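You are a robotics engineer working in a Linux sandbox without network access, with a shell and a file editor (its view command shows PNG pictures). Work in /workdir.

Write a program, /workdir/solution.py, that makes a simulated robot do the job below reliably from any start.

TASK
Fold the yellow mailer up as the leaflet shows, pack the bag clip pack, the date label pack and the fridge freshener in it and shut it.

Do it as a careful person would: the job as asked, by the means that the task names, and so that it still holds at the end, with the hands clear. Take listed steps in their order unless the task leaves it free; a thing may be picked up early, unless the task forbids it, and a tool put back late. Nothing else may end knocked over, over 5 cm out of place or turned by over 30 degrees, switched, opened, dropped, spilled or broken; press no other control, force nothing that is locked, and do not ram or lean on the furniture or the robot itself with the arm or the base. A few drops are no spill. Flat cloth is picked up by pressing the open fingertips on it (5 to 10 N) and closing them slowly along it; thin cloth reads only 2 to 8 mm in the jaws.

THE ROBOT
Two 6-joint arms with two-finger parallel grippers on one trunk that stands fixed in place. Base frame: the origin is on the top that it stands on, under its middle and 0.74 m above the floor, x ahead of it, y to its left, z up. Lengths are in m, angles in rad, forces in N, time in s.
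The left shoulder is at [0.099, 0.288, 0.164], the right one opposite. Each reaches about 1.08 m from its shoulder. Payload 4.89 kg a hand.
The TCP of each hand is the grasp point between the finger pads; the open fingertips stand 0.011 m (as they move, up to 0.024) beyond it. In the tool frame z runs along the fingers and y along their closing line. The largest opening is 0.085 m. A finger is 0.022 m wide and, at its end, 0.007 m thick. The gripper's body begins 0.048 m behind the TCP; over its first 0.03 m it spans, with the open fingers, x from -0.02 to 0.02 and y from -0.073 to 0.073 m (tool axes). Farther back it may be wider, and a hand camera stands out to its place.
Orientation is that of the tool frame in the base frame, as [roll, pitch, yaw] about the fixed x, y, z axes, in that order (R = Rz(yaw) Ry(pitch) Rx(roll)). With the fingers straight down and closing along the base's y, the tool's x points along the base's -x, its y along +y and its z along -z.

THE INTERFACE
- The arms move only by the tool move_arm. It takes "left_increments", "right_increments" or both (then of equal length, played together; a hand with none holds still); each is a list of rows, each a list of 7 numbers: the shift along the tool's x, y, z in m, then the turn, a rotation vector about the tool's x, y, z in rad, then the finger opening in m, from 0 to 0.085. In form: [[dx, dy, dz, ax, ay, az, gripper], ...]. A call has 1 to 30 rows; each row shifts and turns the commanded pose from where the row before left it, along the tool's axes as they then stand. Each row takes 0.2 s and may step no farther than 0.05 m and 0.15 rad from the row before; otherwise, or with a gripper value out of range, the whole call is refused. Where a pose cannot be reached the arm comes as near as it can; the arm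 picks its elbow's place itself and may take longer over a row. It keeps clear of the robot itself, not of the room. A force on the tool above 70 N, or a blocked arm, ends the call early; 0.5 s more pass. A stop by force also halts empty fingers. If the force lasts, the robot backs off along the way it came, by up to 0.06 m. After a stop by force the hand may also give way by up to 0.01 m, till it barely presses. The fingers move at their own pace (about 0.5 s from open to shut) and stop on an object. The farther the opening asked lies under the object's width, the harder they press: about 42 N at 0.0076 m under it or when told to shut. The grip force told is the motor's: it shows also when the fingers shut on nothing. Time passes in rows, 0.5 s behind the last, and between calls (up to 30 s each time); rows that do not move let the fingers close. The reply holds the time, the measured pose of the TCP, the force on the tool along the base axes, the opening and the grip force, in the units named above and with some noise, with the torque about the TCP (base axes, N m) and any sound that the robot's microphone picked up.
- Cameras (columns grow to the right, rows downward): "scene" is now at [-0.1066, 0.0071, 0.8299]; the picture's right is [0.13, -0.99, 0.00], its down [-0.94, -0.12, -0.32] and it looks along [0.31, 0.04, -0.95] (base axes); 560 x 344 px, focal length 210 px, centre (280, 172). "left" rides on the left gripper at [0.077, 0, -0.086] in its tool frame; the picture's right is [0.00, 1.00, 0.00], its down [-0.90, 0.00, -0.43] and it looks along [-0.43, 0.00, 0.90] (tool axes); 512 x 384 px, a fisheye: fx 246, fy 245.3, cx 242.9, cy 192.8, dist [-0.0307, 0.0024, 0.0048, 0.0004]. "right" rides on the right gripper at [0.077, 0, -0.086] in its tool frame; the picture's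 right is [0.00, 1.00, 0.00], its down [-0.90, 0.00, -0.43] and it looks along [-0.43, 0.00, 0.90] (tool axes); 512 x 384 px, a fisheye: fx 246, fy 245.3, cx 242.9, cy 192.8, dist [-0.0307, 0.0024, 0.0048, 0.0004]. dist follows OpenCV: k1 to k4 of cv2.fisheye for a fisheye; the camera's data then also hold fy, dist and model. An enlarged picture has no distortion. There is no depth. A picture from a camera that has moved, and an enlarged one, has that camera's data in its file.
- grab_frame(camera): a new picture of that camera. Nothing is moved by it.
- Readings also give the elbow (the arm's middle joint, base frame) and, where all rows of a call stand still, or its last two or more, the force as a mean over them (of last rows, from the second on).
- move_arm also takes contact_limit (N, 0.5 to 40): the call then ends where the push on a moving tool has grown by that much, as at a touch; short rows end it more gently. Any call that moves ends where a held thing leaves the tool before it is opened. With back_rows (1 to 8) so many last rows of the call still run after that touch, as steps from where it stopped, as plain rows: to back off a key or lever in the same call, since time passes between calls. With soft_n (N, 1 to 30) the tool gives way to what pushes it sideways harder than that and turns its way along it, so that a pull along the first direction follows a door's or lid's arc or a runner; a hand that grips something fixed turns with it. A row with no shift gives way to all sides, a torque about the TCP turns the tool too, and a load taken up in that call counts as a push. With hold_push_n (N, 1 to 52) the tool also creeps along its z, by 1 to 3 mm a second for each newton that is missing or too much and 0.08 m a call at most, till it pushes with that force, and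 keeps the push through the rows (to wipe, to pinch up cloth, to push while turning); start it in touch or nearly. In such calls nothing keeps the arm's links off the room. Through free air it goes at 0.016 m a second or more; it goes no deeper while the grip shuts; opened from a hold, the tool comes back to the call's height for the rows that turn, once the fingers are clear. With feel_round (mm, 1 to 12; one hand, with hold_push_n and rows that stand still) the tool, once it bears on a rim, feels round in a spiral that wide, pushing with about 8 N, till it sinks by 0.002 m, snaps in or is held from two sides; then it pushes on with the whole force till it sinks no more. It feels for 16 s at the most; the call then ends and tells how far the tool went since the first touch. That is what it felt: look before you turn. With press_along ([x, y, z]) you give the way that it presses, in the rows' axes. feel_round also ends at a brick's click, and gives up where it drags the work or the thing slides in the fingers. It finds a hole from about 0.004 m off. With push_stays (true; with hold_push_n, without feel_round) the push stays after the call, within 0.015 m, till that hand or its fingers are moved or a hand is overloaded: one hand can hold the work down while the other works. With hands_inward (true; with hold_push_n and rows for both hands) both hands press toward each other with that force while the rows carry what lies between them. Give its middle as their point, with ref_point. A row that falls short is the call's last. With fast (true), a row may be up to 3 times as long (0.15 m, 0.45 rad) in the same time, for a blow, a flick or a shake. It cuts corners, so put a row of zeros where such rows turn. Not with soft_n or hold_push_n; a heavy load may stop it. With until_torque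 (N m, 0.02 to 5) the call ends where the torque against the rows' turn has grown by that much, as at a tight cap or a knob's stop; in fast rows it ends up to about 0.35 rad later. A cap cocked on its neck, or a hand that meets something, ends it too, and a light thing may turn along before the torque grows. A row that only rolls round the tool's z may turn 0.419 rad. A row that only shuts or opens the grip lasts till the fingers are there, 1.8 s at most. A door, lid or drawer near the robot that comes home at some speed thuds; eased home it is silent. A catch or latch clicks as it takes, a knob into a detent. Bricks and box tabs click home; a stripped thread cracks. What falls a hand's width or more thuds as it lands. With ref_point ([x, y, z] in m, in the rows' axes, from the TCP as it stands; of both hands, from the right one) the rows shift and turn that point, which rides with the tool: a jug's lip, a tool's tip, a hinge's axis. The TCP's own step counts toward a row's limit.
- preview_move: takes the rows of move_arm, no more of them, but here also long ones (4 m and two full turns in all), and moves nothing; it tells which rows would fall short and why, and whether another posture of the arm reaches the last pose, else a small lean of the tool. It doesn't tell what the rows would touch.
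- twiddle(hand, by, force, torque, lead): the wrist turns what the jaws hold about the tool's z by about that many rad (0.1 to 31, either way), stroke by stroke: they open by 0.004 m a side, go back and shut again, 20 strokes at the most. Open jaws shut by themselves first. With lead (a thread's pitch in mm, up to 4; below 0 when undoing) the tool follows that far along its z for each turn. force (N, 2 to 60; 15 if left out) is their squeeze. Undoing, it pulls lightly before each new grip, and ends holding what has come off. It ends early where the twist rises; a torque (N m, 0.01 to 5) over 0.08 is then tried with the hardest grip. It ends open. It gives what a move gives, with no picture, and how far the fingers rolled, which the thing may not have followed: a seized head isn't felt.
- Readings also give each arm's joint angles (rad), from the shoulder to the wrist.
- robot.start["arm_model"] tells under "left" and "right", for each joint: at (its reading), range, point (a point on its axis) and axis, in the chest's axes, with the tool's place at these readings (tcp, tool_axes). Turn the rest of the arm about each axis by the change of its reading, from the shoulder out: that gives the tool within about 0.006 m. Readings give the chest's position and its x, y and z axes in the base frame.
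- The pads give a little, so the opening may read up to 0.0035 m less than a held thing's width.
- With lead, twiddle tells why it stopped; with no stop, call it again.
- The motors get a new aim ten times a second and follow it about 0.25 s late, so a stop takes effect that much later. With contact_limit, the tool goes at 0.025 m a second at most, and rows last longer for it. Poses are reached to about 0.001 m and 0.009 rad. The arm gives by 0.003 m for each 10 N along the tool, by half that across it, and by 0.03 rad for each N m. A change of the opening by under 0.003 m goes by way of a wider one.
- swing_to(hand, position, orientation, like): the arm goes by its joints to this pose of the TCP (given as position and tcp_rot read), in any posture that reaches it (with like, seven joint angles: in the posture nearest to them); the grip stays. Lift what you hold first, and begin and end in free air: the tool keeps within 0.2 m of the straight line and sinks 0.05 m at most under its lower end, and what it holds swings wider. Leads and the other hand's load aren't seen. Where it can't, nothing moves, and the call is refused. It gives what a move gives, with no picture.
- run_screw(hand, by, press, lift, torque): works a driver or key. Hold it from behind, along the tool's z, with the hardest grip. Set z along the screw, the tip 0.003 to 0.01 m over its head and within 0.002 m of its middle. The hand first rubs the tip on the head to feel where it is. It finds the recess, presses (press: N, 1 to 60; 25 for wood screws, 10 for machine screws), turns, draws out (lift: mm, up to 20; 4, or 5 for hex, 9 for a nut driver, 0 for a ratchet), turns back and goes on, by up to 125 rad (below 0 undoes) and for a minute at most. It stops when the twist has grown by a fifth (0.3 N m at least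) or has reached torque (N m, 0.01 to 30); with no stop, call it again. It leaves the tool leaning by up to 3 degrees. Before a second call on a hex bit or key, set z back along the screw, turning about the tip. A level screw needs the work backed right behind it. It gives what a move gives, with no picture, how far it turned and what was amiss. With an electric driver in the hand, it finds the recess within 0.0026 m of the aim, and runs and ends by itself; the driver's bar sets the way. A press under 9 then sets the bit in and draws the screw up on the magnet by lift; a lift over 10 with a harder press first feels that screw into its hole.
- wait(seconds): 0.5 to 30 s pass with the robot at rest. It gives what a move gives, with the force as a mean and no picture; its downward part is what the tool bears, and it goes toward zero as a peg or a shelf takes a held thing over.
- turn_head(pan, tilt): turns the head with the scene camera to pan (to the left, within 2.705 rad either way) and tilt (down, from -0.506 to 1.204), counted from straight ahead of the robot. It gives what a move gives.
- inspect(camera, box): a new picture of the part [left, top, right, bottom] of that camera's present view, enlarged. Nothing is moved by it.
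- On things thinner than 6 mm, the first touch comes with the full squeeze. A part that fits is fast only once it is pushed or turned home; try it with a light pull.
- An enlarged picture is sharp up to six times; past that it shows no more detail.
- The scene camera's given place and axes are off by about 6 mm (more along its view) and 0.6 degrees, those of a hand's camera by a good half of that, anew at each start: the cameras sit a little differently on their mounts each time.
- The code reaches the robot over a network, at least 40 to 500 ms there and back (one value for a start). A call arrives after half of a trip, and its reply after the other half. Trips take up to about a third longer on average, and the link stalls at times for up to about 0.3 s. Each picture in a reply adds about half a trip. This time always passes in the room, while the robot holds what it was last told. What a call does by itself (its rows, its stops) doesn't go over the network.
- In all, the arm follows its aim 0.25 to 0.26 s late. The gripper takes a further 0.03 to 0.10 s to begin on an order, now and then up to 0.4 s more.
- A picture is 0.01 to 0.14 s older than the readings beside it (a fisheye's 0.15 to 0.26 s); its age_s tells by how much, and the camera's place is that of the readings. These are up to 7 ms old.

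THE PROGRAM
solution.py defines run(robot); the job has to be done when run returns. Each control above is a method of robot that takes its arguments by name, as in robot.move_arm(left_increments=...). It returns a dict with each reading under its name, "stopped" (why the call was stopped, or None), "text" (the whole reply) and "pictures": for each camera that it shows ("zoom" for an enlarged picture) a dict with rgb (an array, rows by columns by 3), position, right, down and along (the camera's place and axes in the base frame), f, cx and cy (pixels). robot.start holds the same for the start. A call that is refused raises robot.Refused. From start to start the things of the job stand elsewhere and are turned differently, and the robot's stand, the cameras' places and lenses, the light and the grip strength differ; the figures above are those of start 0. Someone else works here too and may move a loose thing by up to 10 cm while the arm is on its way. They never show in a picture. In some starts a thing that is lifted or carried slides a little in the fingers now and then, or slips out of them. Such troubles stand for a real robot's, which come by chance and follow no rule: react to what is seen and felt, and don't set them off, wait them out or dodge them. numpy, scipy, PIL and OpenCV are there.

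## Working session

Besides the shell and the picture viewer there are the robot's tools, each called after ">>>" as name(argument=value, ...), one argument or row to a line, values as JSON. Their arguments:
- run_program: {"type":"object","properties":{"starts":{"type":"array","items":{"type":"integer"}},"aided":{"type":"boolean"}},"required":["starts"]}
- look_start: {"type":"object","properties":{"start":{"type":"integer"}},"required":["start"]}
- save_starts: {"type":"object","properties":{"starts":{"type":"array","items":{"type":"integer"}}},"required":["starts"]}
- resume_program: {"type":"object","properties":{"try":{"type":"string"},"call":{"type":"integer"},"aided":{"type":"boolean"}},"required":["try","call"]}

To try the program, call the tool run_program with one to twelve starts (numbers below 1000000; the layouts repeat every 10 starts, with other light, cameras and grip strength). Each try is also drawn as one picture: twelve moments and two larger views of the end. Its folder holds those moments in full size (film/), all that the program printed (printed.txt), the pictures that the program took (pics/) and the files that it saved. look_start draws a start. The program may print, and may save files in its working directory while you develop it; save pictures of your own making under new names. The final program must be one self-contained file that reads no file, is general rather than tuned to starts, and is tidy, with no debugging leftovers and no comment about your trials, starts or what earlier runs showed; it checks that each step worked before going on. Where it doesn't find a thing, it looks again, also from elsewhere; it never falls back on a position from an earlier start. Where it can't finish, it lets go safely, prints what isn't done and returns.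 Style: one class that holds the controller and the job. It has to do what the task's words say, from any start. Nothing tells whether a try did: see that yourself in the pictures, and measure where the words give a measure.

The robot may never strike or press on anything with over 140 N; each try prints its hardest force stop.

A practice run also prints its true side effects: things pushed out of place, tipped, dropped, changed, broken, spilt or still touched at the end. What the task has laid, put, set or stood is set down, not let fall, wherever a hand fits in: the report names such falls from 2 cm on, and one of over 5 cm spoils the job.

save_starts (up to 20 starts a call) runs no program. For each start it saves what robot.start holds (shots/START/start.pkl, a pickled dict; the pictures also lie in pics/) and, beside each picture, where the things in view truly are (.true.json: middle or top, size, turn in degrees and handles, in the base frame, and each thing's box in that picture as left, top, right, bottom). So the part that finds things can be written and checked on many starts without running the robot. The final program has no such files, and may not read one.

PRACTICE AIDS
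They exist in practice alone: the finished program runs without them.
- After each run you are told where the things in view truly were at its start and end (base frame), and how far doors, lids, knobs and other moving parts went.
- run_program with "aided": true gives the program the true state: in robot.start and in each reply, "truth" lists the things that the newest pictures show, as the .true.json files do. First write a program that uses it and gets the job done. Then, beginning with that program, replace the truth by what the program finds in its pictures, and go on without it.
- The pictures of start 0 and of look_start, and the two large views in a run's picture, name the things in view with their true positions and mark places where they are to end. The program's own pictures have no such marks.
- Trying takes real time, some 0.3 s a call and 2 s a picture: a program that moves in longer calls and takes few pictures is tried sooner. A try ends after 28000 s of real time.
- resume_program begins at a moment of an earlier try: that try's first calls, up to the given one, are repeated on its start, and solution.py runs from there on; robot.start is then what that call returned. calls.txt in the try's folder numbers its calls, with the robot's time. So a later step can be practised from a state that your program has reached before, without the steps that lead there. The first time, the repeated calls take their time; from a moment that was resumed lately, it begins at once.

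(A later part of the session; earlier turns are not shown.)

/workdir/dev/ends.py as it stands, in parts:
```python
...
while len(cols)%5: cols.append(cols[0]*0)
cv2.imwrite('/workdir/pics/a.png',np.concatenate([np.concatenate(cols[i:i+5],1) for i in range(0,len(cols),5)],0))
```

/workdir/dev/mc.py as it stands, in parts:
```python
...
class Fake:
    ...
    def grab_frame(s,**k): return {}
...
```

```bash
cd /workdir && cat src/40_sides.py && sed -n 52,200p src/30_fold.py
```

```text
    # ---- Moving the box by one of its walls ----

    def box_room(self, hand, grip, route):
        """The room that an arm has while it leads the box along a route with this grip."""
        here, rooms = self.place, []
        for self.place in route:
            pose = self.at(*grip)
            room = self.room_for(hand, [pose], self.arm(OTHER[hand], self.rest_poses(OTHER[hand])[0]))
            if room > -1:
                room = min(room, point_gap(tuple(part[:9] for part in self.arm(hand, pose)), self.obstacles()))
            rooms.append(room)
        self.place = here
        return min(rooms)

    def squeeze(self, hand, thickness):
        """Shut the fingers, all in one go so that they press with their whole force, on a wall this thick."""
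        self.go(hand, self.shifted(hand, 0, 0.0))
        if not -0.0022 < self.reply[hand + "_gripper_width"] - thickness < 0.002:
            raise Failed("the fingers missed the wall")

    def pinch_front(self, hand, grip, look=False):
        """Take the front wall between the fingers from above, which stands it upright."""
        tip, tool, _ = self.at(grip[0] - 0.012 * Y, grip[1])
        self.travel(hand, (tip + 0.055 * UP, tool, 0.05))
        if look:
            self.confirm()
        self.go(hand, *[(tip + height * UP, tool, 0.05) for height in (0.04, 0.025, 0.01, 0)], self.at(*grip, 0.035))
        self.squeeze(hand, CARD)
        self.creases["front"] = 82

    def lead(self, hand, grip, goal):
        """Slide the box, held by a wall, to another place."""
        poses = []
        for self.place in route_between(self.place, goal):
            poses.append(self.at(*grip[:2]))
        self.go(hand, *poses, poses[-1])

    def unpinch(self, hand):
        self.go(hand, self.shifted(hand, 0, 0.035))
        self.go(hand, self.shifted(hand, 0.065 * UP), step=0.025)

    def shift_box(self, goal):
        route = route_between(self.place, goal)
        grips = [(hand, (np.array([x, -HALF_Y, 0.045]), axes(-UP, camera)))
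                 for hand in HANDS for x in (0.05, -0.05, 0.072, -0.072) for camera in (X, -X)]
        rooms = [self.box_room(*each, route[[0, len(route) // 2, -1]]) for each in grips]
        hand, grip = grips[np.argmax([room if abs(grip[0][0]) < 0.06 else min(room, 0.004) for room, (_, grip) in zip(rooms, grips)])]
        self.draw_back()
        self.make_way(hand)
        self.pinch_front(hand, grip, look=True)
        self.lead(hand, grip, goal)
        self.unpinch(hand)

    def bring_to(self, goal, slack=0.012):
        """Get the mailer to a place, by whatever part of it can be held by now."""
        self.place[2] = goal[2] + (self.place[2] - goal[2] + 180) % 360 - 180
        if np.abs((self.place - goal) / (slack, slack, 400 * slack)).max() < 1:
            return
        if self.creases["front"] > 55:
            self.shift_box(goal)
        else:
            self.draw_back()
            return self.slide_blank()
        self.locate()

    # ---- Ears and side walls ----

    def side_hold(self, side):
        """For the first side the other hand presses the floor down; for the second, the first side."""
        return self.on_top(np.array([-0.055, 0, CARD]), leaning(-Y, 4, -Y), 0.05) if side > 0 else self.hold_rim(1, 11)

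    def fold_ear(self, side, end):
        hand, wall = HANDS[side > 0], "back" if end > 0 else "front"
        path = [self.at(*pose) for pose in ear_path(side, end, self.creases[wall], 156)]
        self.hold_and_approach(OTHER[hand], self.side_hold(side), self.backed(path[0], 0.04))
        self.loose = (ear := (wall + " ear", side),)
        self.go(hand, *path, path[-1], step=0.014)
        self.check("ear", hand)
        self.go(hand, *path[-3:12:-2], path[12], self.backed(path[12], 0.09), step=0.02)
        self.creases[ear] = 80
        self.locate()
        self.expect(self.creases[ear] > 74, "an ear does not stay in")

    def scoop_side(self, side):
        self.loose = (("outer", side), ("inner", side))
        self.scoop(HANDS[side > 0], self.side_hold(side), np.array([side * 0.18, 0, 0]), side * X, SIDE_END - 0.18, 50, (-Y,))
        self.creases["inner", side] = 15
        self.locate()

    def raise_side(self, side):
        """Stand the inner wall up, pinch it, and lift the outer wall by it."""
        hand, out, hinge = HANDS[side > 0], side * X, np.array([side * 0.18, 0, 0])
        start, length = self.free_edge(("inner", side), SIDE_END * out, hinge, out)
        tool, outward = leaning(out, 10, -Y), turn(UP, self.place[2]) @ out
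        overlap = min(0.016, self.under_edge(hinge, out, start, length, tool))
        first = self.at(*pad_on_edge(hinge, out, start, length, tool, 0.06, overlap))
        self.hold_and_approach(OTHER[hand], self.side_hold(side), self.backed((first[0] + 0.008 * outward, *first[1:]), 0.04))
        self.loose = (("outer", side), ("inner", side))
        self.go(hand, *[self.backed((first[0] + 0.008 * outward, *first[1:]), back) for back in (0.008, 0)])
        self.meet_edge(hand, first, outward, start < 20)
        off = self.aim[hand][0] - first[0]
        poses = [self.at(*pad_on_edge(hinge, out, angle, length, tool, 0.06, np.interp(angle, (45, 80), (overlap, 0.03))))
                 for angle in start + (80 - start) * np.linspace(0, 1, 20)[1:] ** 1.3]

        def pinched(angle, lean, opening=0.0):
            a, tool = np.radians(angle), leaning(out, lean, -Y)
            crease = HALF_X * out + (WALL_TOP - HALF_X + 0.003) * (np.cos(a) * out + np.sin(a) * UP) + CARD / 2 * UP
            return self.at(crease - 0.043 * tool[:, 2], tool, opening)

        self.go(hand, *[(tip + off, *rest) for tip, *rest in poses], pinched(0, 10, 0.04), pinched(0, 10, 0.03))
        self.check("standing", hand)
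        self.squeeze(hand, CARD)
        self.go(hand, *[pinched(angle, np.interp(angle, (0, 75), (10, -12))) for angle in range(5, 76, 5)], step=0.012)
        self.check("up", hand)
        self.go(hand, pinched(60, 0), pinched(45, 10))
        self.go(hand, self.shifted(hand, 0, 0.06))
        self.go(hand, self.backed(self.shifted(hand, 0.015 * outward), 0.05))
        self.creases.update({("outer", side): 36, ("inner", side): 29})
        self.locate()
        self.expect(self.creases["outer", side] > 22, "a side wall has not come up")

    def roll_side(self, side):
        """Stand a side wall up and roll its inner wall over till it nearly meets the ears."""
        hand, start = HANDS[side > 0], self.creases["outer", side]
        path = [self.at(*pose) for pose in (reroll_path(side, start - 8) if self.creases["inner", side] > 48 else roll_path(side, start - 10))]
        self.hold_and_approach(OTHER[hand], self.side_hold(side), self.backed(path[0], 0.05))
        self.loose = (("outer", side), ("inner", side))
        self.go(hand, *path[:-5], step=0.012)
        self.go(hand, *path[-5:], path[-1], step=0.006)
        self.check("rolled", hand)
        self.creases.update({("outer", side): 88, ("top", side): 16, ("inner", side): 108, ("front ear", side): 90, ("back ear", side): 90})

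    def hold_back_wall(self, other=None):
        """From the left, pinch the back wall and its open ear, which stands the wall upright. other: where the right hand waits."""
        tip, tool = np.array([-0.091, HALF_Y, 0.028]), leaning(-X, 55, -X)
        wide = self.at(tip + 0.014 * Y, tool, 0.065)
        if other:
            self.approach({"left": self.backed(wide, 0.085), "right": other})
            self.confirm()
        else:
            self.travel("left", self.backed(wide, 0.085))
        self.go("left", wide, self.at(tip, tool, 0.04), step=0.02)
        self.squeeze("left", CARD)
        self.creases["back"] = 88

    @staticmethod
    def side_grip(side, lean, height):
        return np.array([side * 0.0995, 0, height]), turn(X, lean) @ axes(-UP, -Y)

    def press_home(self, hand):
        """Press till both tabs have clicked and sit firmly. Where friction holds the wall up, easing off lets it settle."""
        clicks = self.clicks
        for _ in range(3):
            for _ in range(9):
                if self.force(hand)[2] > (24 if self.clicks >= clicks + 2 else 43):
                    break
                self.go(hand, *[self.shifted(hand, -0.0035 * UP)] * 2)
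            home = self.clicks >= clicks + 2
            self.check("pressed", hand)
            for _ in range(3):
                if self.force(hand)[2] > 12:
                    self.go(hand, *[self.shifted(hand, 0.0035 * UP)] * 2)
            if home:
                return True
        return self.clicks > clicks

    def lock_side(self, side):
        """Pinch the rolled wall flat, then slide down it till the palm presses its top and the tabs click home."""
        hand = HANDS[side > 0]
        tip, tool = self.side_grip(side, 18, 0.036)
        self.go(hand, self.at(tip - side * 0.0135 * X + 0.006 * UP, tool, 0.042), self.at(tip - side * 0.0065 * X, tool, 0.036), step=0.006)
        for lean in (18, 10, 24):
            self.go(hand, self.shifted(hand, 0, 0.0))
            self.go(hand, self.at(tip, tool))
            self.expect(0.006 < self.reply[hand + "_gripper_width"] < 0.02, "a side wall is not rolled in between the fingers")
            self.check("shut", hand)
            self.go(hand, self.at(tip, tool, 0.014))
            self.go(hand, self.at(*self.side_grip(side, lean, 0.016), 0.014), step=0.006)
            self.go(hand, self.shifted(hand, 0, DOUBLE_WALL - 0.001))
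            home = self.press_home(hand)
            self.go(hand, self.shifted(hand, 0.003 * UP), self.shifted(hand, 0.006 * UP, 0.016))
            self.go(hand, self.at(tip, tool, 0.016), step=0.008)
            if home:
                break
        self.go(hand, self.shifted(hand, 0, 0.045))
        self.go(hand, self.backed(self.shifted(hand, 0), 0.07), step=0.025)
        self.draw_back()
        self.creases.update({("outer", side): 90, ("top", side): 79, ("inner", side): 101, "front": 83, "back": 83})
        self.loose = (("outer", side),)
        self.locate()
        if self.creases["outer", side] < 82:
            self.creases.update({("top", side): 42, ("inner", side): 72})
            raise Failed("the tabs of a side wall did not click home")
        self.creases["outer", side] = 90
        self.locked.append(side)

    def bend_lid_back(self):
        """With the back wall held, bend the lid back a little, out of the way of the hands."""
        self.bring_to(FOR_RIGHT, 0.02)
        hinge, tool = np.array([0.02, HALF_Y, WALL]), leaning(-Y, 30, -Y)
        start = min(52, 150 - self.creases["back"] - self.creases["lid"])
        path = [self.at(on_panel(hinge, -Y, angle, 0.085, tool), tool) for angle in np.linspace(start, 131, 8)]
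        self.hold_back_wall(self.backed(path[0], 0.06))
        self.loose = ("lid", "flap")
        self.go("right", *path, path[-1], step=0.02)
        self.check("lid back", "right")
        self.go("right", *path[-2:1:-1])
        self.draw_back()
        self.creases.update(back=90, lid=-15)
        self.locate()
        self.expect(self.creases["back"] + self.creases["lid"] < 78, "the lid does not stay back")

    def side_wall(self, side):
        """Ears in, outer wall up, inner wall rolled in till its tabs click."""
        self.bring_to(FOR_RIGHT if side > 0 else FOR_LEFT)
        for end, ear in ((1, "back ear"), (-1, "front ear")):
            if self.creases[ear, side] < 74:
                self.fold_ear(side, end)
        if self.creases["outer", side] < 22:
            if self.edge_height(("inner", side), SIDE_END * side * X) < 0.012:
                self.scoop_side(side)
            self.raise_side(side)
        self.roll_side(side)
        if side > 0:
            # The wall's top only clears the ears while front and back wall stand upright; later the first side sees to that.
            self.release("left", 0.1)
            self.pinch_front("left", (np.array([-0.04, -HALF_Y, 0.045]), axes(-UP, -X)))
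            self.unpinch("left")
            self.hold_back_wall()
        self.lock_side(side)
    def draw_back(self):
        """Let go of the card and take the hands up, the one last that holds it down."""
        for hand in sorted(HANDS, key=lambda hand: self.force(hand)[2] > 5):
            if self.carried == hand:
                self.put_back(hand)
            if self.opening[hand] < 0.02 and self.reply[hand + "_gripper_width"] > 0.0015:
                self.move({hand: [self.shifted(hand, 0, 0.045)]})
            if self.force(hand)[2] > 5:
                self.release(hand)
            if self.aim[hand][0][2] < 0.16:
                rise = max(0.04, 0.13 - self.aim[hand][0][2])
                pose = self.backed(self.shifted(hand, 0), rise)
                if joints_for(hand, *pose[:2]) is None or self.wall_gap(self.arm(hand, pose)) < 0.01:
                    pose = self.shifted(hand, rise * UP)
                self.move({hand: [pose]}, step=0.015)

    def lean_on(self, hand, out, newtons, most):
        """Creep inward till the fingers push with this force; an edge has to be met within most."""
        tip, tool = self.aim[hand]
        for _ in range(4):
            self.go(hand, *[self.shifted(hand, 0)] * 9, hold_push_n=newtons, press_along=tool.T @ -out)
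            if (tip - self.aim[hand][0]) @ out > most:
                break
            if self.force(hand) @ out > newtons - 2.5:
                return
        raise Failed("the fingers missed the edge of the card")

    def meet_edge(self, hand, pose, out, low):
        """Come up to a panel's edge: by feel where it lies low; one that stands higher gives way and cannot be felt."""
        if low:
            self.lean_on(hand, out, 5, 0.028)
        else:
            self.go(hand, pose)

    def scoop(self, hand, hold, hinge, out, length, top, cameras):
        """Take a flat panel's edge up by the friction of a pad, so that it stays a little off the table."""
        frame = turn(UP, self.place[2])
        angles, outward = np.linspace(0.06 / length, top, int(top * length / 0.9) + 2), frame @ out
        ways = [[pad_on_edge(hinge, out, angle, length, leaning(out, 6, camera)) for angle in angles] for camera in cameras]
        tip, tool, opening = self.best_path(hand, ways, hold)[0]
        self.hold_and_approach(OTHER[hand], hold, (tip + 0.005 * outward + 0.035 * UP, tool, opening), 32)
        self.go(hand, *[(tip + 0.005 * outward + height * UP, tool, opening) for height in (0.012, 0.004, 0.001, -0.001)])
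        for _ in range(4):
            if not 1.5 < self.force(hand)[2] < 5 and self.measured(hand)[0][2] > tip[2] - 0.005:
                self.go(hand, self.shifted(hand, UP * (self.force(hand)[2] - 3.5) / 2500))
        self.lean_on(hand, outward, 12, 0.016)
        off = self.aim[hand][0] - tip
        for low, high in zip(angles, angles[1:]):
            shares = np.linspace(0, 1, 11)[1:] ** 1.5 if low == angles[0] else np.array([0.12, 0.3, 0.55, 0.8, 1.0])
            poses = [self.at(*pad_on_edge(hinge, out, angle, length, frame.T @ tool)) for angle in low + shares * (high - low)]
            self.go(hand, *[(at + off, tool, opening) for at, _, _ in poses])
            if self.force(hand) @ outward < 1.8:
                break
            radial = np.cos(np.radians(high)) * outward + np.sin(np.radians(high)) * UP
            off = off + 0.00015 * (self.force(hand) @ radial - 11) * outward
        self.go(hand, self.shifted(hand, 0.008 * outward), self.shifted(hand, 0.025 * outward + 0.02 * UP))

    def free_edge(self, panel, point, hinge, out):
        """Angle and distance from a crease to the underside of a free edge, as the card now stands."""
        rotation, shift = panel_frames((0, 0, 0), self.creases)[panel]
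        chord = rotation @ point + shift - hinge - CARD / 2 * UP
        return np.degrees(np.arctan2(chord[2], chord @ out)), np.hypot(chord[2], chord @ out)

    def edge_height(self, panel, point):
        return outer_face(self.creases, panel, *point[:2])[0][2]

    def under_edge(self, hinge, out, angle, length, tool):
        """How far the tips can reach past an edge and still clear the table."""
        room = on_edge(hinge, out, angle, length, tool)[2] - PAD[0] * abs(tool[2, 0]) - 0.002
        if room < 0.003:
            raise Failed("the card lies too flat for a finger to get under it")
        return min(0.022, room / -tool[2, 2])

    # ---- Front and back walls ----

    def work_line(self):
        """Where across the blank the left hand fits in between the mast and its own base."""
        return max(0.026, self.place[1] - 0.123)

    def hold_floor(self):
        return self.on_top(np.array([self.work_line() + 0.004, 0.034, CARD]), leaning(unit(X + Y), 25, unit(X + Y)))

    def scoop_end(self, end):
        """Lift the edge of the front wall (end -1) or of the tuck flap (end 1) off the table."""
        length, top = (WALL, 48) if end < 0 else (FLAP_END - LID, 39)
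        self.loose = ("front",) if end < 0 else ("lid", "flap")
        self.scoop("left", self.hold_floor(), np.array([self.work_line(), -HALF_Y if end < 0 else LID, 0]), end * Y, length, top, (X, -X))
        self.creases.update({"front": 20} if end < 0 else {"lid": 8})
        self.locate()

    def hold_side(self):
        return self.on_top(np.array([0.205, 0, CARD]), leaning(X, 12, X), 0.062)

    def overhangs(self):
        return self.at(FLAP_END * Y, np.eye(3))[0][0] > self.table[1] + 0.04

    def raise_back(self):
        """Swing back wall, lid and flap up by the flap's edge, without sliding on it, so that the lid stays straight."""
        hinge, outward = np.array([0.055, HALF_Y, 0]), turn(UP, self.place[2]) @ Y
        start, length = self.free_edge("flap", FLAP_END * Y, hinge, Y)
        behind = self.walls[1] - self.at(FLAP_END * Y, np.eye(3))[0][0]
        leans = [np.interp(behind, (0.07, 0.13), ends) for ends in ((-3, 8), (22, 31), (35, 35))]

        def tool(angle):
            return leaning(Y, 40 if self.overhangs() else np.interp(angle, (28, 66, 90), leans), -Y)

        overlap = 0.025 if self.overhangs() else self.under_edge(hinge, Y, start, length, tool(start))
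        first = self.at(on_edge(hinge, Y, start, length, tool(start), overlap), tool(start))
        self.hold_and_approach("right", self.hold_side(), self.backed((first[0] + 0.01 * outward, *first[1:]), 0.05))
        self.loose = ("back", "lid", "flap")
        self.go("left", *[self.backed((first[0] + 0.01 * outward, *first[1:]), back) for back in (0.008, 0)])
        self.meet_edge("left", first, outward, start < 15 and not self.overhangs())
        off = self.aim["left"][0] - first[0]
        poses = [self.at(on_edge(hinge, Y, angle, length + np.interp(angle - start, (0, 8, 40), (0, -0.0015, 0.002)), tool(angle), overlap), tool(angle))
                 for angle in start + (58 - start) * np.linspace(0, 1, 26)[1:] ** 1.3]
        self.go("left", *[(tip + off, *rest) for tip, *rest in poses])
        self.check("rising", "left")
        radius = length - overlap + 0.003
        self.follow("left", [(on_panel(hinge, Y, angle, radius + 0.00006 * (angle - 60), tool(angle)), tool(angle)) for angle in range(64, 137, 6)])
        self.check("up", "left")
        self.follow("left", [(on_panel(hinge, Y, angle, radius, tool(angle)), tool(angle)) for angle in range(124, 75, -12)] +
                    [(on_panel(hinge, Y, 74, length + 0.035, tool(76)), tool(76))])
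        self.creases["back"] = 62
        self.locate()
        self.expect(self.creases["back"] > 40, "the back wall has not come up")

    def fold_back(self):
        hinge, start = np.array([0.08, HALF_Y, 0]), self.creases["back"]
        angles = [start - 10, *np.linspace(start, 124, 8), *np.linspace(128, OVERFOLD["back"], 9), OVERFOLD["back"]]
        tools = [leaning(Y, np.interp(angle, (70, 140), (46, 30)), Y) for angle in angles]
        poses = [self.at(on_wall(hinge, Y, angle, tool), tool) for angle, tool in zip(angles, tools)]
        self.hold_and_approach("right", self.hold_side(), self.backed(poses[0], 0.05), 34)
        self.loose = ("back", "lid", "flap")
        self.go("left", *poses, step=0.02)
        self.check("over", "left")
        self.go("left", *poses[-4::-2], poses[0], self.backed(poses[0], 0.05), step=0.025)
        self.creases.update({"back": 76, ("back ear", 1): -6, ("back ear", -1): -6})
        self.locate()
        self.expect(self.creases["back"] > 62, "the back wall does not stay up")

    def fold_front(self):
        hinge, tool = np.array([self.work_line(), -HALF_Y, 0]), leaning(-Y, 28, -Y)
        start = self.creases["front"]
        overlap = min(0.014, self.under_edge(hinge, -Y, start, WALL, tool))
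        first = on_edge(hinge, -Y, start, WALL, tool, overlap) - 0.012 * Y
        self.hold_and_approach("right", self.hold_floor(), self.at(first + 0.04 * UP, tool), 30)
        self.loose = ("front",)
        self.creases.update({"front": 82, ("front ear", 1): -19, ("front ear", -1): -19})
        rising = [(on_edge(hinge, -Y, angle, WALL - 0.002, tool, overlap), tool) for angle in np.arange(start, 60, 8)]
```

```bash
cd /workdir && sed -n 200,260p src/30_fold.py; cat > /tmp/q5.py <<'EOF'
import glob,cv2,numpy as np,sys
def strip(run,a,b):
    z=[p for p in sorted(glob.glob(f'/workdir/runs/{run}/pics/*zoom.png')) if a<=int(p.split('/')[-1].split('_')[0])<=b]
    o=[]
    for p in z:
        im=cv2.resize(cv2.imread(p),(330,240)); cv2.putText(im,p.split('/')[-1][:3],(2,18),0,0.7,(255,0,255),2); o.append(im)
    return o
o=strip(sys.argv[1],int(sys.argv[2]),int(sys.argv[3]))
o+=[np.zeros_like(o[0])]*(-len(o)%5)
cv2.imwrite('/workdir/pics/b.png',np.vstack([np.hstack(o[i:i+5]) for i in range(0,len(o),5)]))
EOF
python3 /tmp/q5.py 106_start186595 104 190; awk 'NR>=104 && NR<=186{printf "%s %s %s %.1f | ", $1,$2,substr($4,1,1),$2-p; if(NR%6==0)print ""} {p=$2}' runs/106_start186595/calls.txt
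```

```text
        rising = [(on_edge(hinge, -Y, angle, WALL - 0.002, tool, overlap), tool) for angle in np.arange(start, 60, 8)]
        angles = (*range(65, 125, 10), *np.linspace(126, OVERFOLD["front"], 11), OVERFOLD["front"])
        over = [(on_wall(hinge, -Y, angle, tool), tool) for angle in angles]
        self.follow("left", [(first, tool)] + rising + over, step=0.012)
        self.check("over", "left")
        self.follow("left", over[-4::-2] + over[:1] + [(over[0][0] + 0.06 * UP, tool)], step=0.02)
        self.locate()
        self.expect(self.creases["front"] > 70, "the front wall does not stay up")

    def front_wall(self):
        self.bring_to(FOR_WALLS)
        if self.creases["front"] < 14:
            self.scoop_end(-1)
        if self.creases["front"] < 78:
            self.fold_front()

    def back_wall(self):
        self.bring_to(FOR_WALLS)
        if self.creases["back"] < 40:
            if not self.overhangs() and self.edge_height("flap", FLAP_END * Y) < 0.012:
                self.scoop_end(1)
            self.raise_back()
        self.fold_back()
104 221.9 m 6.0 | 105 222.1 i 0.2 | 106 222.4 g 0.3 | 107 222.7 g 0.3 | 108 224.6 m 1.9 | 
109 225.6 m 1.0 | 110 227.0 m 1.4 | 111 227.9 m 0.9 | 112 228.8 m 0.9 | 113 229.6 m 0.8 | 114 232.1 m 2.5 | 
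115 234.5 m 2.4 | 116 237.2 m 2.7 | 117 238.9 m 1.7 | 118 240.6 m 1.7 | 119 242.3 m 1.7 | 120 243.3 m 1.0 | 
121 243.5 i 0.2 | 122 243.7 g 0.2 | 123 244.0 g 0.3 | 124 249.8 m 5.8 | 125 250.6 m 0.8 | 126 254.6 m 4.0 | 
127 256.2 m 1.6 | 128 258.7 m 2.5 | 129 258.9 i 0.2 | 130 259.1 g 0.2 | 131 259.4 g 0.3 | 132 261.6 m 2.2 | 
133 262.9 m 1.3 | 134 268.8 m 5.9 | 135 273.1 m 4.3 | 136 273.3 i 0.2 | 137 273.6 g 0.3 | 138 273.9 g 0.3 | 
139 276.3 m 2.4 | 140 277.3 m 1.0 | 141 279.2 m 1.9 | 142 279.3 i 0.1 | 143 279.6 g 0.3 | 144 280.0 g 0.4 | 
145 281.6 m 1.6 | 146 286.7 m 5.1 | 147 291.6 m 4.9 | 148 291.8 i 0.2 | 149 292.1 g 0.3 | 150 292.4 g 0.3 | 
151 294.2 m 1.8 | 152 296.3 m 2.1 | 153 297.6 m 1.3 | 154 297.7 i 0.1 | 155 298.0 g 0.3 | 156 298.3 g 0.3 | 
157 304.5 m 6.2 | 158 310.3 m 5.8 | 159 310.5 i 0.2 | 160 310.8 g 0.3 | 161 311.1 g 0.3 | 162 313.0 m 1.9 | 
163 313.8 m 0.8 | 164 320.5 m 6.7 | 165 324.3 m 3.8 | 166 324.5 i 0.2 | 167 324.8 g 0.3 | 168 325.3 g 0.5 | 
169 332.3 m 7.0 | 170 333.2 m 0.9 | 171 334.6 m 1.4 | 172 335.5 m 0.9 | 173 338.0 m 2.5 | 174 340.6 m 2.6 | 
175 342.3 m 1.7 | 176 344.1 m 1.8 | 177 345.7 m 1.6 | 178 347.4 m 1.7 | 179 349.0 m 1.6 | 180 350.7 m 1.7 | 
181 352.3 m 1.6 | 182 353.4 m 1.1 | 183 353.6 i 0.2 | 184 353.9 g 0.3 | 185 354.2 g 0.3 | 186 355.8 m 1.6 | 
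```

View /workdir/pics/b.png

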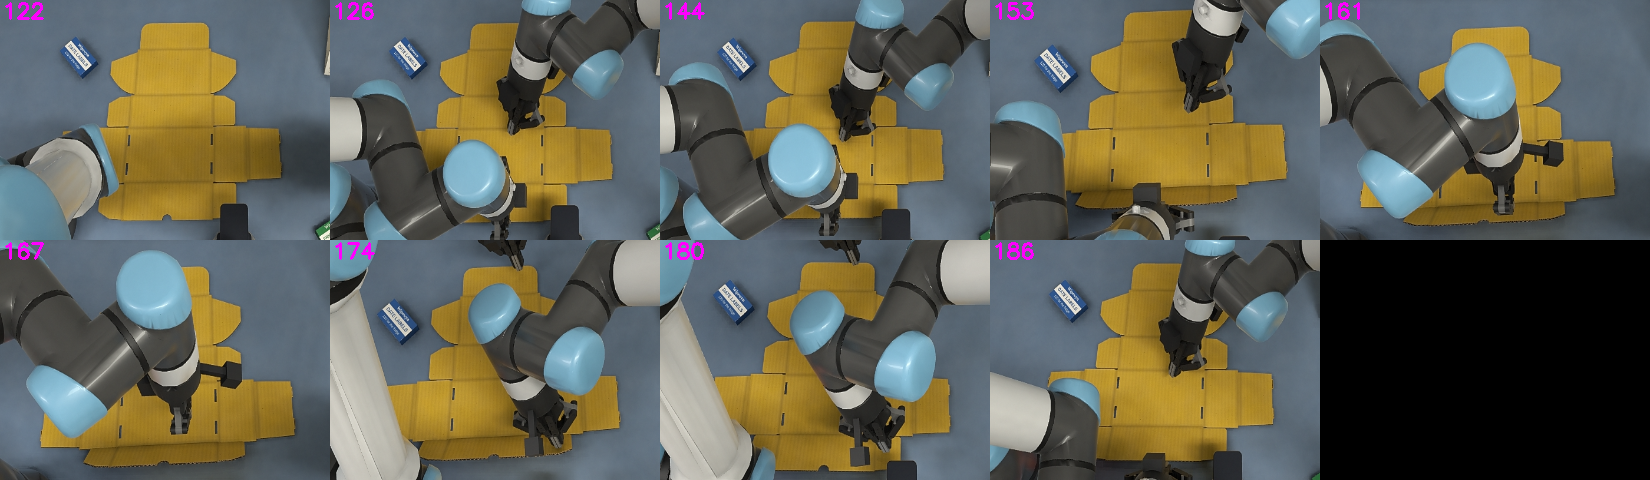

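```bash
cd /workdir && awk '(NR>=160 && NR<=185)||(NR>=280 && NR<=306){printf "%s %s %s %.1f | ", $1,$2,substr($4,1,1),$2-p; if(NR%6==0)print ""} {p=$2}' runs/106_start230999/calls.txt; cat > solution.py <<'EOF'
def run(robot):
    print(robot.start["text"][:1800])
    for c in ("left", "right", "scene"):
        robot.grab_frame(camera=c)
    robot.inspect(camera="scene", box=[170, 80, 400, 260])
EOF
```

```text
160 267.9 m 4.9 | 161 268.0 i 0.1 | 162 273.1 m 5.1 | 
163 278.7 m 5.6 | 164 278.8 i 0.1 | 165 279.0 g 0.2 | 166 279.1 g 0.1 | 167 281.0 m 1.9 | 168 281.8 m 0.8 | 
169 283.2 m 1.4 | 170 285.6 m 2.4 | 171 288.0 m 2.4 | 172 290.6 m 2.6 | 173 292.1 m 1.5 | 174 293.7 m 1.6 | 
175 294.7 m 1.0 | 176 294.8 i 0.1 | 177 294.9 g 0.1 | 178 295.1 g 0.2 | 179 297.2 m 2.1 | 180 298.0 m 0.8 | 
181 298.8 m 0.8 | 182 300.8 m 2.0 | 183 300.8 i 0.0 | 184 301.0 g 0.2 | 185 301.2 g 0.2 | 280 479.9 m 1.6 | 281 481.5 m 1.6 | 282 483.1 m 1.6 | 
283 484.0 m 0.9 | 284 484.1 i 0.1 | 285 484.3 g 0.2 | 286 484.5 g 0.2 | 287 487.4 m 2.9 | 288 488.3 m 0.9 | 
289 490.7 m 2.4 | 290 496.1 m 5.4 | 291 497.0 m 0.9 | 292 498.0 m 1.0 | 293 499.8 m 1.8 | 294 501.1 m 1.3 | 
295 502.0 m 0.9 | 296 504.0 m 2.0 | 297 504.0 i 0.0 | 298 504.2 g 0.2 | 299 504.4 g 0.2 | 300 507.7 m 3.3 | 
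301 509.5 m 1.8 | 302 509.6 i 0.1 | 303 509.7 g 0.1 | 304 509.9 g 0.2 | 305 512.4 m 2.5 | 306 513.1 m 0.7 | 
```

>>> resume_program(
  try="106_start186595",
  call=126,
  aided=true,
)

```text
start 186595: the program ran to its end; ended at 256 s after 4 calls; force stops 1, the hardest at 70 N; side effects: kit box is still touched; picture: runs/107_start186595/film.png
truly, at the start (base frame, m): yellow mailer middle [0.193, -0.019, 0.002], turned -72.0 degrees; bag clip pack middle [0.088, 0.272, 0.009], turned -177.0 degrees; yellow mailer inside top [0.197, -0.018, 0.003], turned -72.0 degrees; date label pack middle [0.251, 0.233, 0.008], turned -133.0 degrees; fridge freshener middle [0.109, -0.266, 0.009], turned -61.0 degrees; yellow mailer right lid wing middle [0.405, -0.077, 0.002], turned to 0.0 degrees (shut 90.0, open 0.0); yellow mailer tuck flap middle [0.453, 0.063, 0.002], turned to -0.0 degrees (shut 90.0, open 0.0); yellow mailer lid middle [0.369, 0.037, 0.002], turned to -0.0 degrees (shut 90.0, open 0.0); yellow mailer right back ear middle [0.318, -0.111, 0.002], turned to 0.0 degrees (shut 90.0, open 0.0); yellow mailer back wall middle [0.282, 0.009, 0.002], turned to -0.0 degrees (shut 90.0, open 0.0); yellow mailer left lid wing middle [0.333, 0.15, 0.002], turned to 0.0 degrees (shut 90.0, open 0.0); yellow mailer right wall top middle [0.248, -0.19, 0.002], turned to 0.0 degrees (shut 90.0, open 0.0); yellow mailer right outer wall middle [0.236, -0.152, 0.002], turned to -0.0 degrees (shut 90.0, open 0.0); yellow mailer right inner wall middle [0.26, -0.228, 0.002], turned to 0.0 degrees (shut 90.0, open 0.0); mailer leaflet middle [0.427, -0.448, 0.133], turned -101.0 degrees; yellow mailer left back ear middle [0.243, 0.128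, 0.002], turned to 0.0 degrees (shut 90.0, open 0.0)
truly, at the end (base frame, m): yellow mailer middle [0.238, 0.15, 0.002], turned -88.0 degrees; bag clip pack middle [-0.032, 0.212, 0.009], turned -177.0 degrees; yellow mailer inside top [0.242, 0.15, 0.003], turned -88.0 degrees; date label pack middle [0.413, 0.387, 0.008], turned -135.0 degrees; fridge freshener middle [0.044, -0.218, 0.009], turned -61.0 degrees; yellow mailer front wall middle [0.158, 0.147, 0.029], turned to 48.1 degrees (shut 90.0, open 0.0); yellow mailer back wall middle [0.331, 0.154, 0.002], turned to 0.0 degrees (shut 90.0, open 0.0); yellow mailer right outer wall middle [0.244, 0.01, 0.002], turned to 0.0 degrees (shut 90.0, open 0.0); yellow mailer right front ear middle [0.163, 0.022, 0.028], turned to 0.1 degrees (shut 90.0, open 0.0); yellow mailer right back ear middle [0.335, 0.029, 0.002], turned to 0.2 degrees (shut 90.0, open 0.0); yellow mailer right wall top middle [0.246, -0.03, 0.002], turned to -0.1 degrees (shut 90.0, open 0.0); yellow mailer left front ear middle [0.153, 0.272, 0.028], turned to 0.6 degrees (shut 90.0, open 0.0); yellow mailer left outer wall middle [0.232, 0.29, 0.002], turned to 0.0 degrees (shut 90.0, open 0.0); yellow mailer right inner wall middle [0.247, -0.069, 0.002], turned to 0.1 degrees (shut 90.0, open 0.0); yellow mailer lid middle [0.423, 0.158, 0.002], turned to -0.0 degrees (shut 90.0, open 0.0); yellow mailer left back ear middle [0.325, 0.279, 0.002], turned to 0.2 degrees (shut 90.0, open 0.0)
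truly, parts that move: yellow mailer right lid wing turns from 90 (shut) to 0 (open) degrees: 0 at the start, 0 to 0.1 on the way, 0.1 at the end; yellow mailer tuck flap turns from 90 (shut) to 0 (open) degrees: -0 at the start, -0 to -0 on the way, 0 at the end; yellow mailer lid turns from 90 (shut) to 0 (open) degrees: -0 at the start, -0 to -0 on the way, -0 at the end; yellow mailer right back ear turns from 90 (shut) to 0 (open) degrees: 0 at the start, 0 to 0.2 on the way, 0.2 at the end; yellow mailer back wall turns from 90 (shut) to 0 (open) degrees: -0 at the start, -0 to 0.1 on the way, 0 at the end; yellow mailer left lid wing turns from 90 (shut) to 0 (open) degrees: 0 at the start, 0 to 0.3 on the way, 0.3 at the end; yellow mailer right wall top turns from 90 (shut) to 0 (open) degrees: 0 at the start, -0.3 to 0 on the way, -0.1 at the end; yellow mailer right outer wall turns from 90 (shut) to 0 (open) degrees: -0 at the start, -0.1 to 0.2 on the way, 0 at the end
clock: 254.6
left_position: [0.1318, 0.1217, 0.0842]
left_tcp_rot: [-3.142, 0.489, -3.129]
left_wrist_force: [-0.5, -0.3, -0.5]
left_moment: [-0.01, -0.01, -0.02]
left_gripper_width: 0.0001
left_grip_force: 24.0
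left_joint angles: [1.25, -0.19, 0.0, 2.63, 2.599, 2.035, 1.225]
left_elbow: [0.028, 0.4948, 0.5822]
right_position: [0.2425, 0.1107, 0.029]
right_tcp_rot: [-3.124, 0.438, -0.77]
right_wrist_force: [0.5, -0.2, 1.8]
right_moment: [-0.02, 0.0, 0.01]
right_gripper_width: 0.0002
right_grip_force: 22.8
right_joint angles: [0.805, 0.396, 0.0, 2.084, 2.501, 1.134, -1.559]
right_elbow: [0.1692, -0.2963, 0.5563]
left joints allow a turn about the tool's z of: [4.189, -1.745]
chest position: [-0.0, 0.0, 0.1639]
chest axes: [[1.0, 0.0, 0.0], [0.0, 1.0, 0.0], [0.0, 0.0, 1.0]]
head pan, tilt: [-0.002, 1.201]
stops so far: 1, the hardest at 70 N
stopped in row 17 (right hand): the force on the tool passed its limit at 70 N (the readings are from after the stop); the commanded pose is now the measured one
```

```bash
cd /workdir && cp final_106.py solution.py; ls runs/107*/pics | tail -12
```

```text
153_left.json
153_left.png
154_right.json
154_right.png
155_scene.json
155_scene.png
156_zoom.json
156_zoom.png
```

```bash
cd /workdir && cat > /tmp/q6.py <<'EOF'
import glob,cv2,numpy as np,sys
cols=[]
for r in sorted(glob.glob('/workdir/runs/106_*'),key=lambda r:int(r.split('start')[1])%10):
    z=sorted(glob.glob(r+'/pics/*zoom.png'),key=lambda p:int(p.split('/')[-1].split('_')[0]))
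    def blue(p):
        im=cv2.imread(p); h,w=im.shape[:2]; c=cv2.cvtColor(im[int(.5*h):int(.9*h),int(.35*w):int(.7*w)],cv2.COLOR_BGR2HSV)
        return ((c[...,0]>100)&(c[...,0]<122)&(c[...,1]>150)&(c[...,2]>35)).sum()
    b=max(z[-11:-7],key=blue)
    a=cv2.resize(cv2.imread(b),(360,240)); cv2.putText(a,r.split('start')[1],(2,18),0,0.7,(255,0,255),2)
    cols.append(np.vstack([a,cv2.resize(cv2.imread(z[-1]),(360,240))]))
cv2.imwrite('/workdir/pics/a.png',np.vstack([np.hstack(cols[i:i+5]) for i in (0,5)]))
EOF
python3 /tmp/q6.py; cmp solution.py final_106.py && echo restored; grep -n "open(\|pickle\|truth\|self.check\|self.note\|^import\|^from\|^class " solution.py; grep -n "#" solution.py | grep -v "# ----" | head -40; wc -l solution.py
```

```text
restored
7:import copy
8:import re
9:from contextlib import suppress
10:from types import SimpleNamespace
12:import cv2
13:import numpy as np
14:from scipy.spatial import cKDTree
15:from scipy.spatial.transform import Rotation
97:class Failed(Exception):
101:class NoWay(Failed):
673:class MailerJob:
22:# Gripper: the shut tips lie TIP beyond the TCP; PAD is half their size along the tool's x and y.
28:# Right arm (the left one is its mirror image): shoulder, link lengths and joint ranges.
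41:# The blank: thickness, and the distances of its creases and edges from the middle of the floor.
48:# Card springs back by nearly half, so front and back wall are pushed this far over to stay upright.
51:# The packs: length, width and height.
55:# What a pixel may show.
61:# Places (x, y, turn) of the mailer at which both arms can do the steps, with its lid away from the robot.
782:            # Card that springs off the fingers stops the arms as a lost load would.
1078:        # It stands along one of the table's long edges and faces the other one.
1977:            # The wall's top only clears the ears while front and back wall stand upright; later the first side sees to that.
2064:        # At each halt the aim is taken anew, for the flap has only a few millimetres to spare behind the front wall.
2186 solution.py
```

View /workdir/pics/a.png

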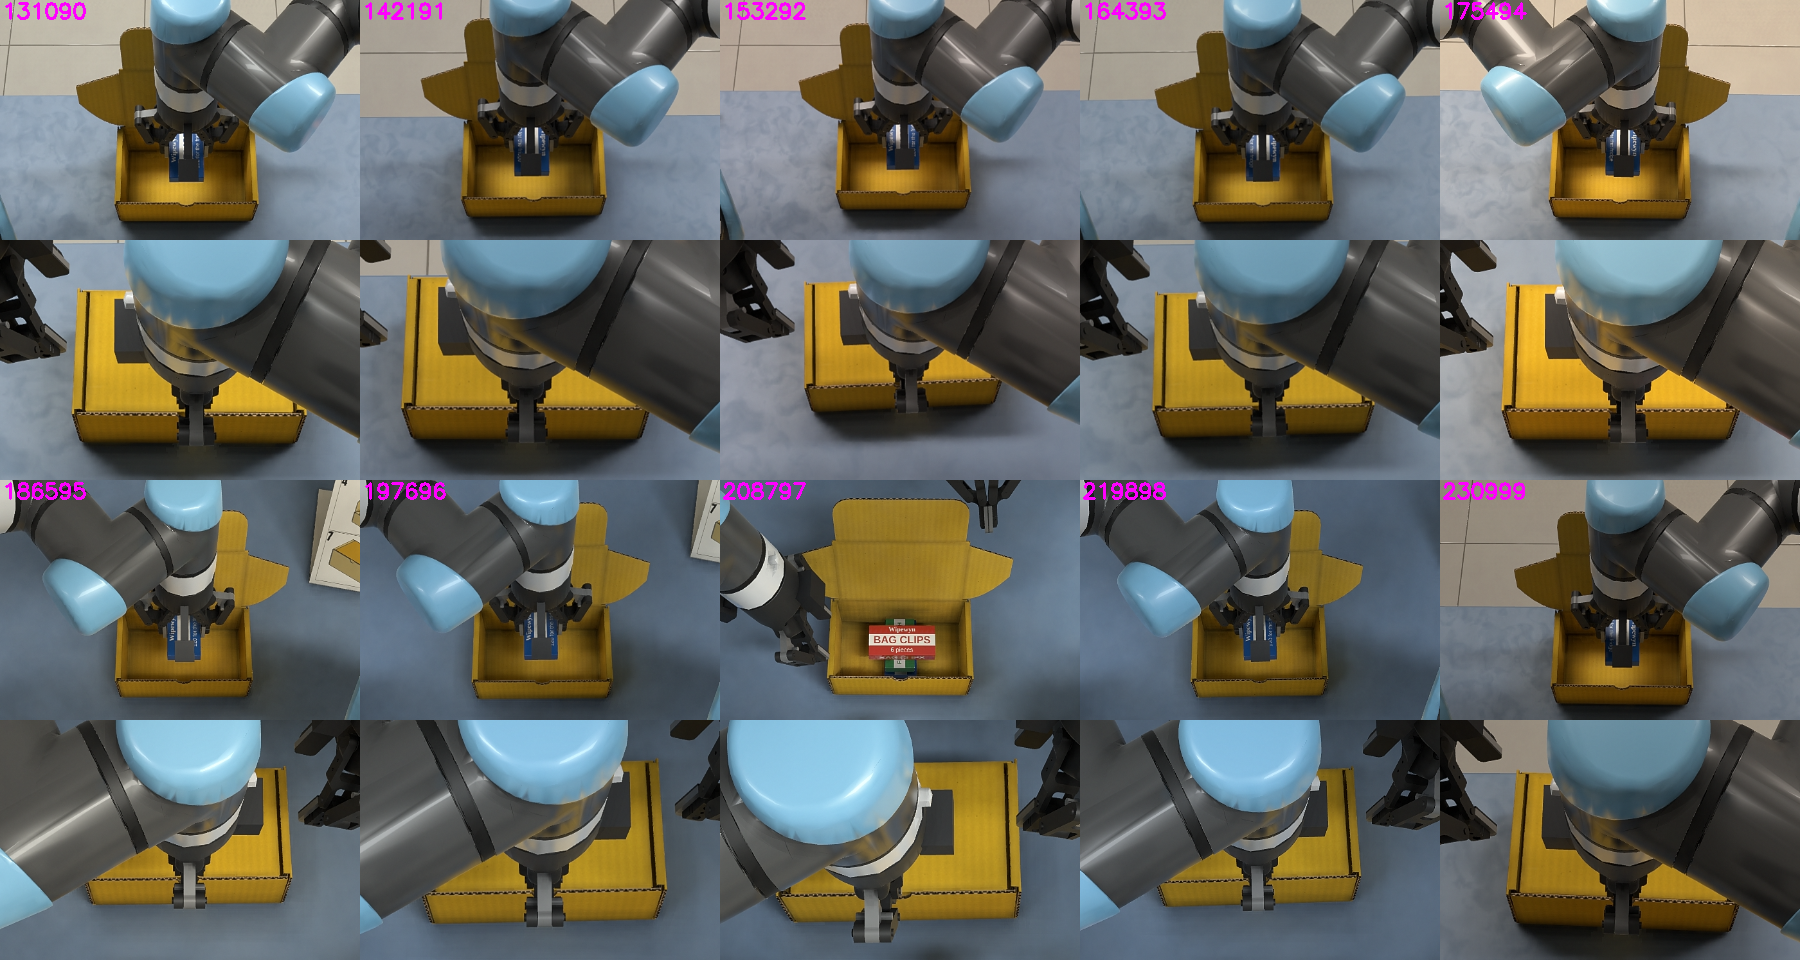

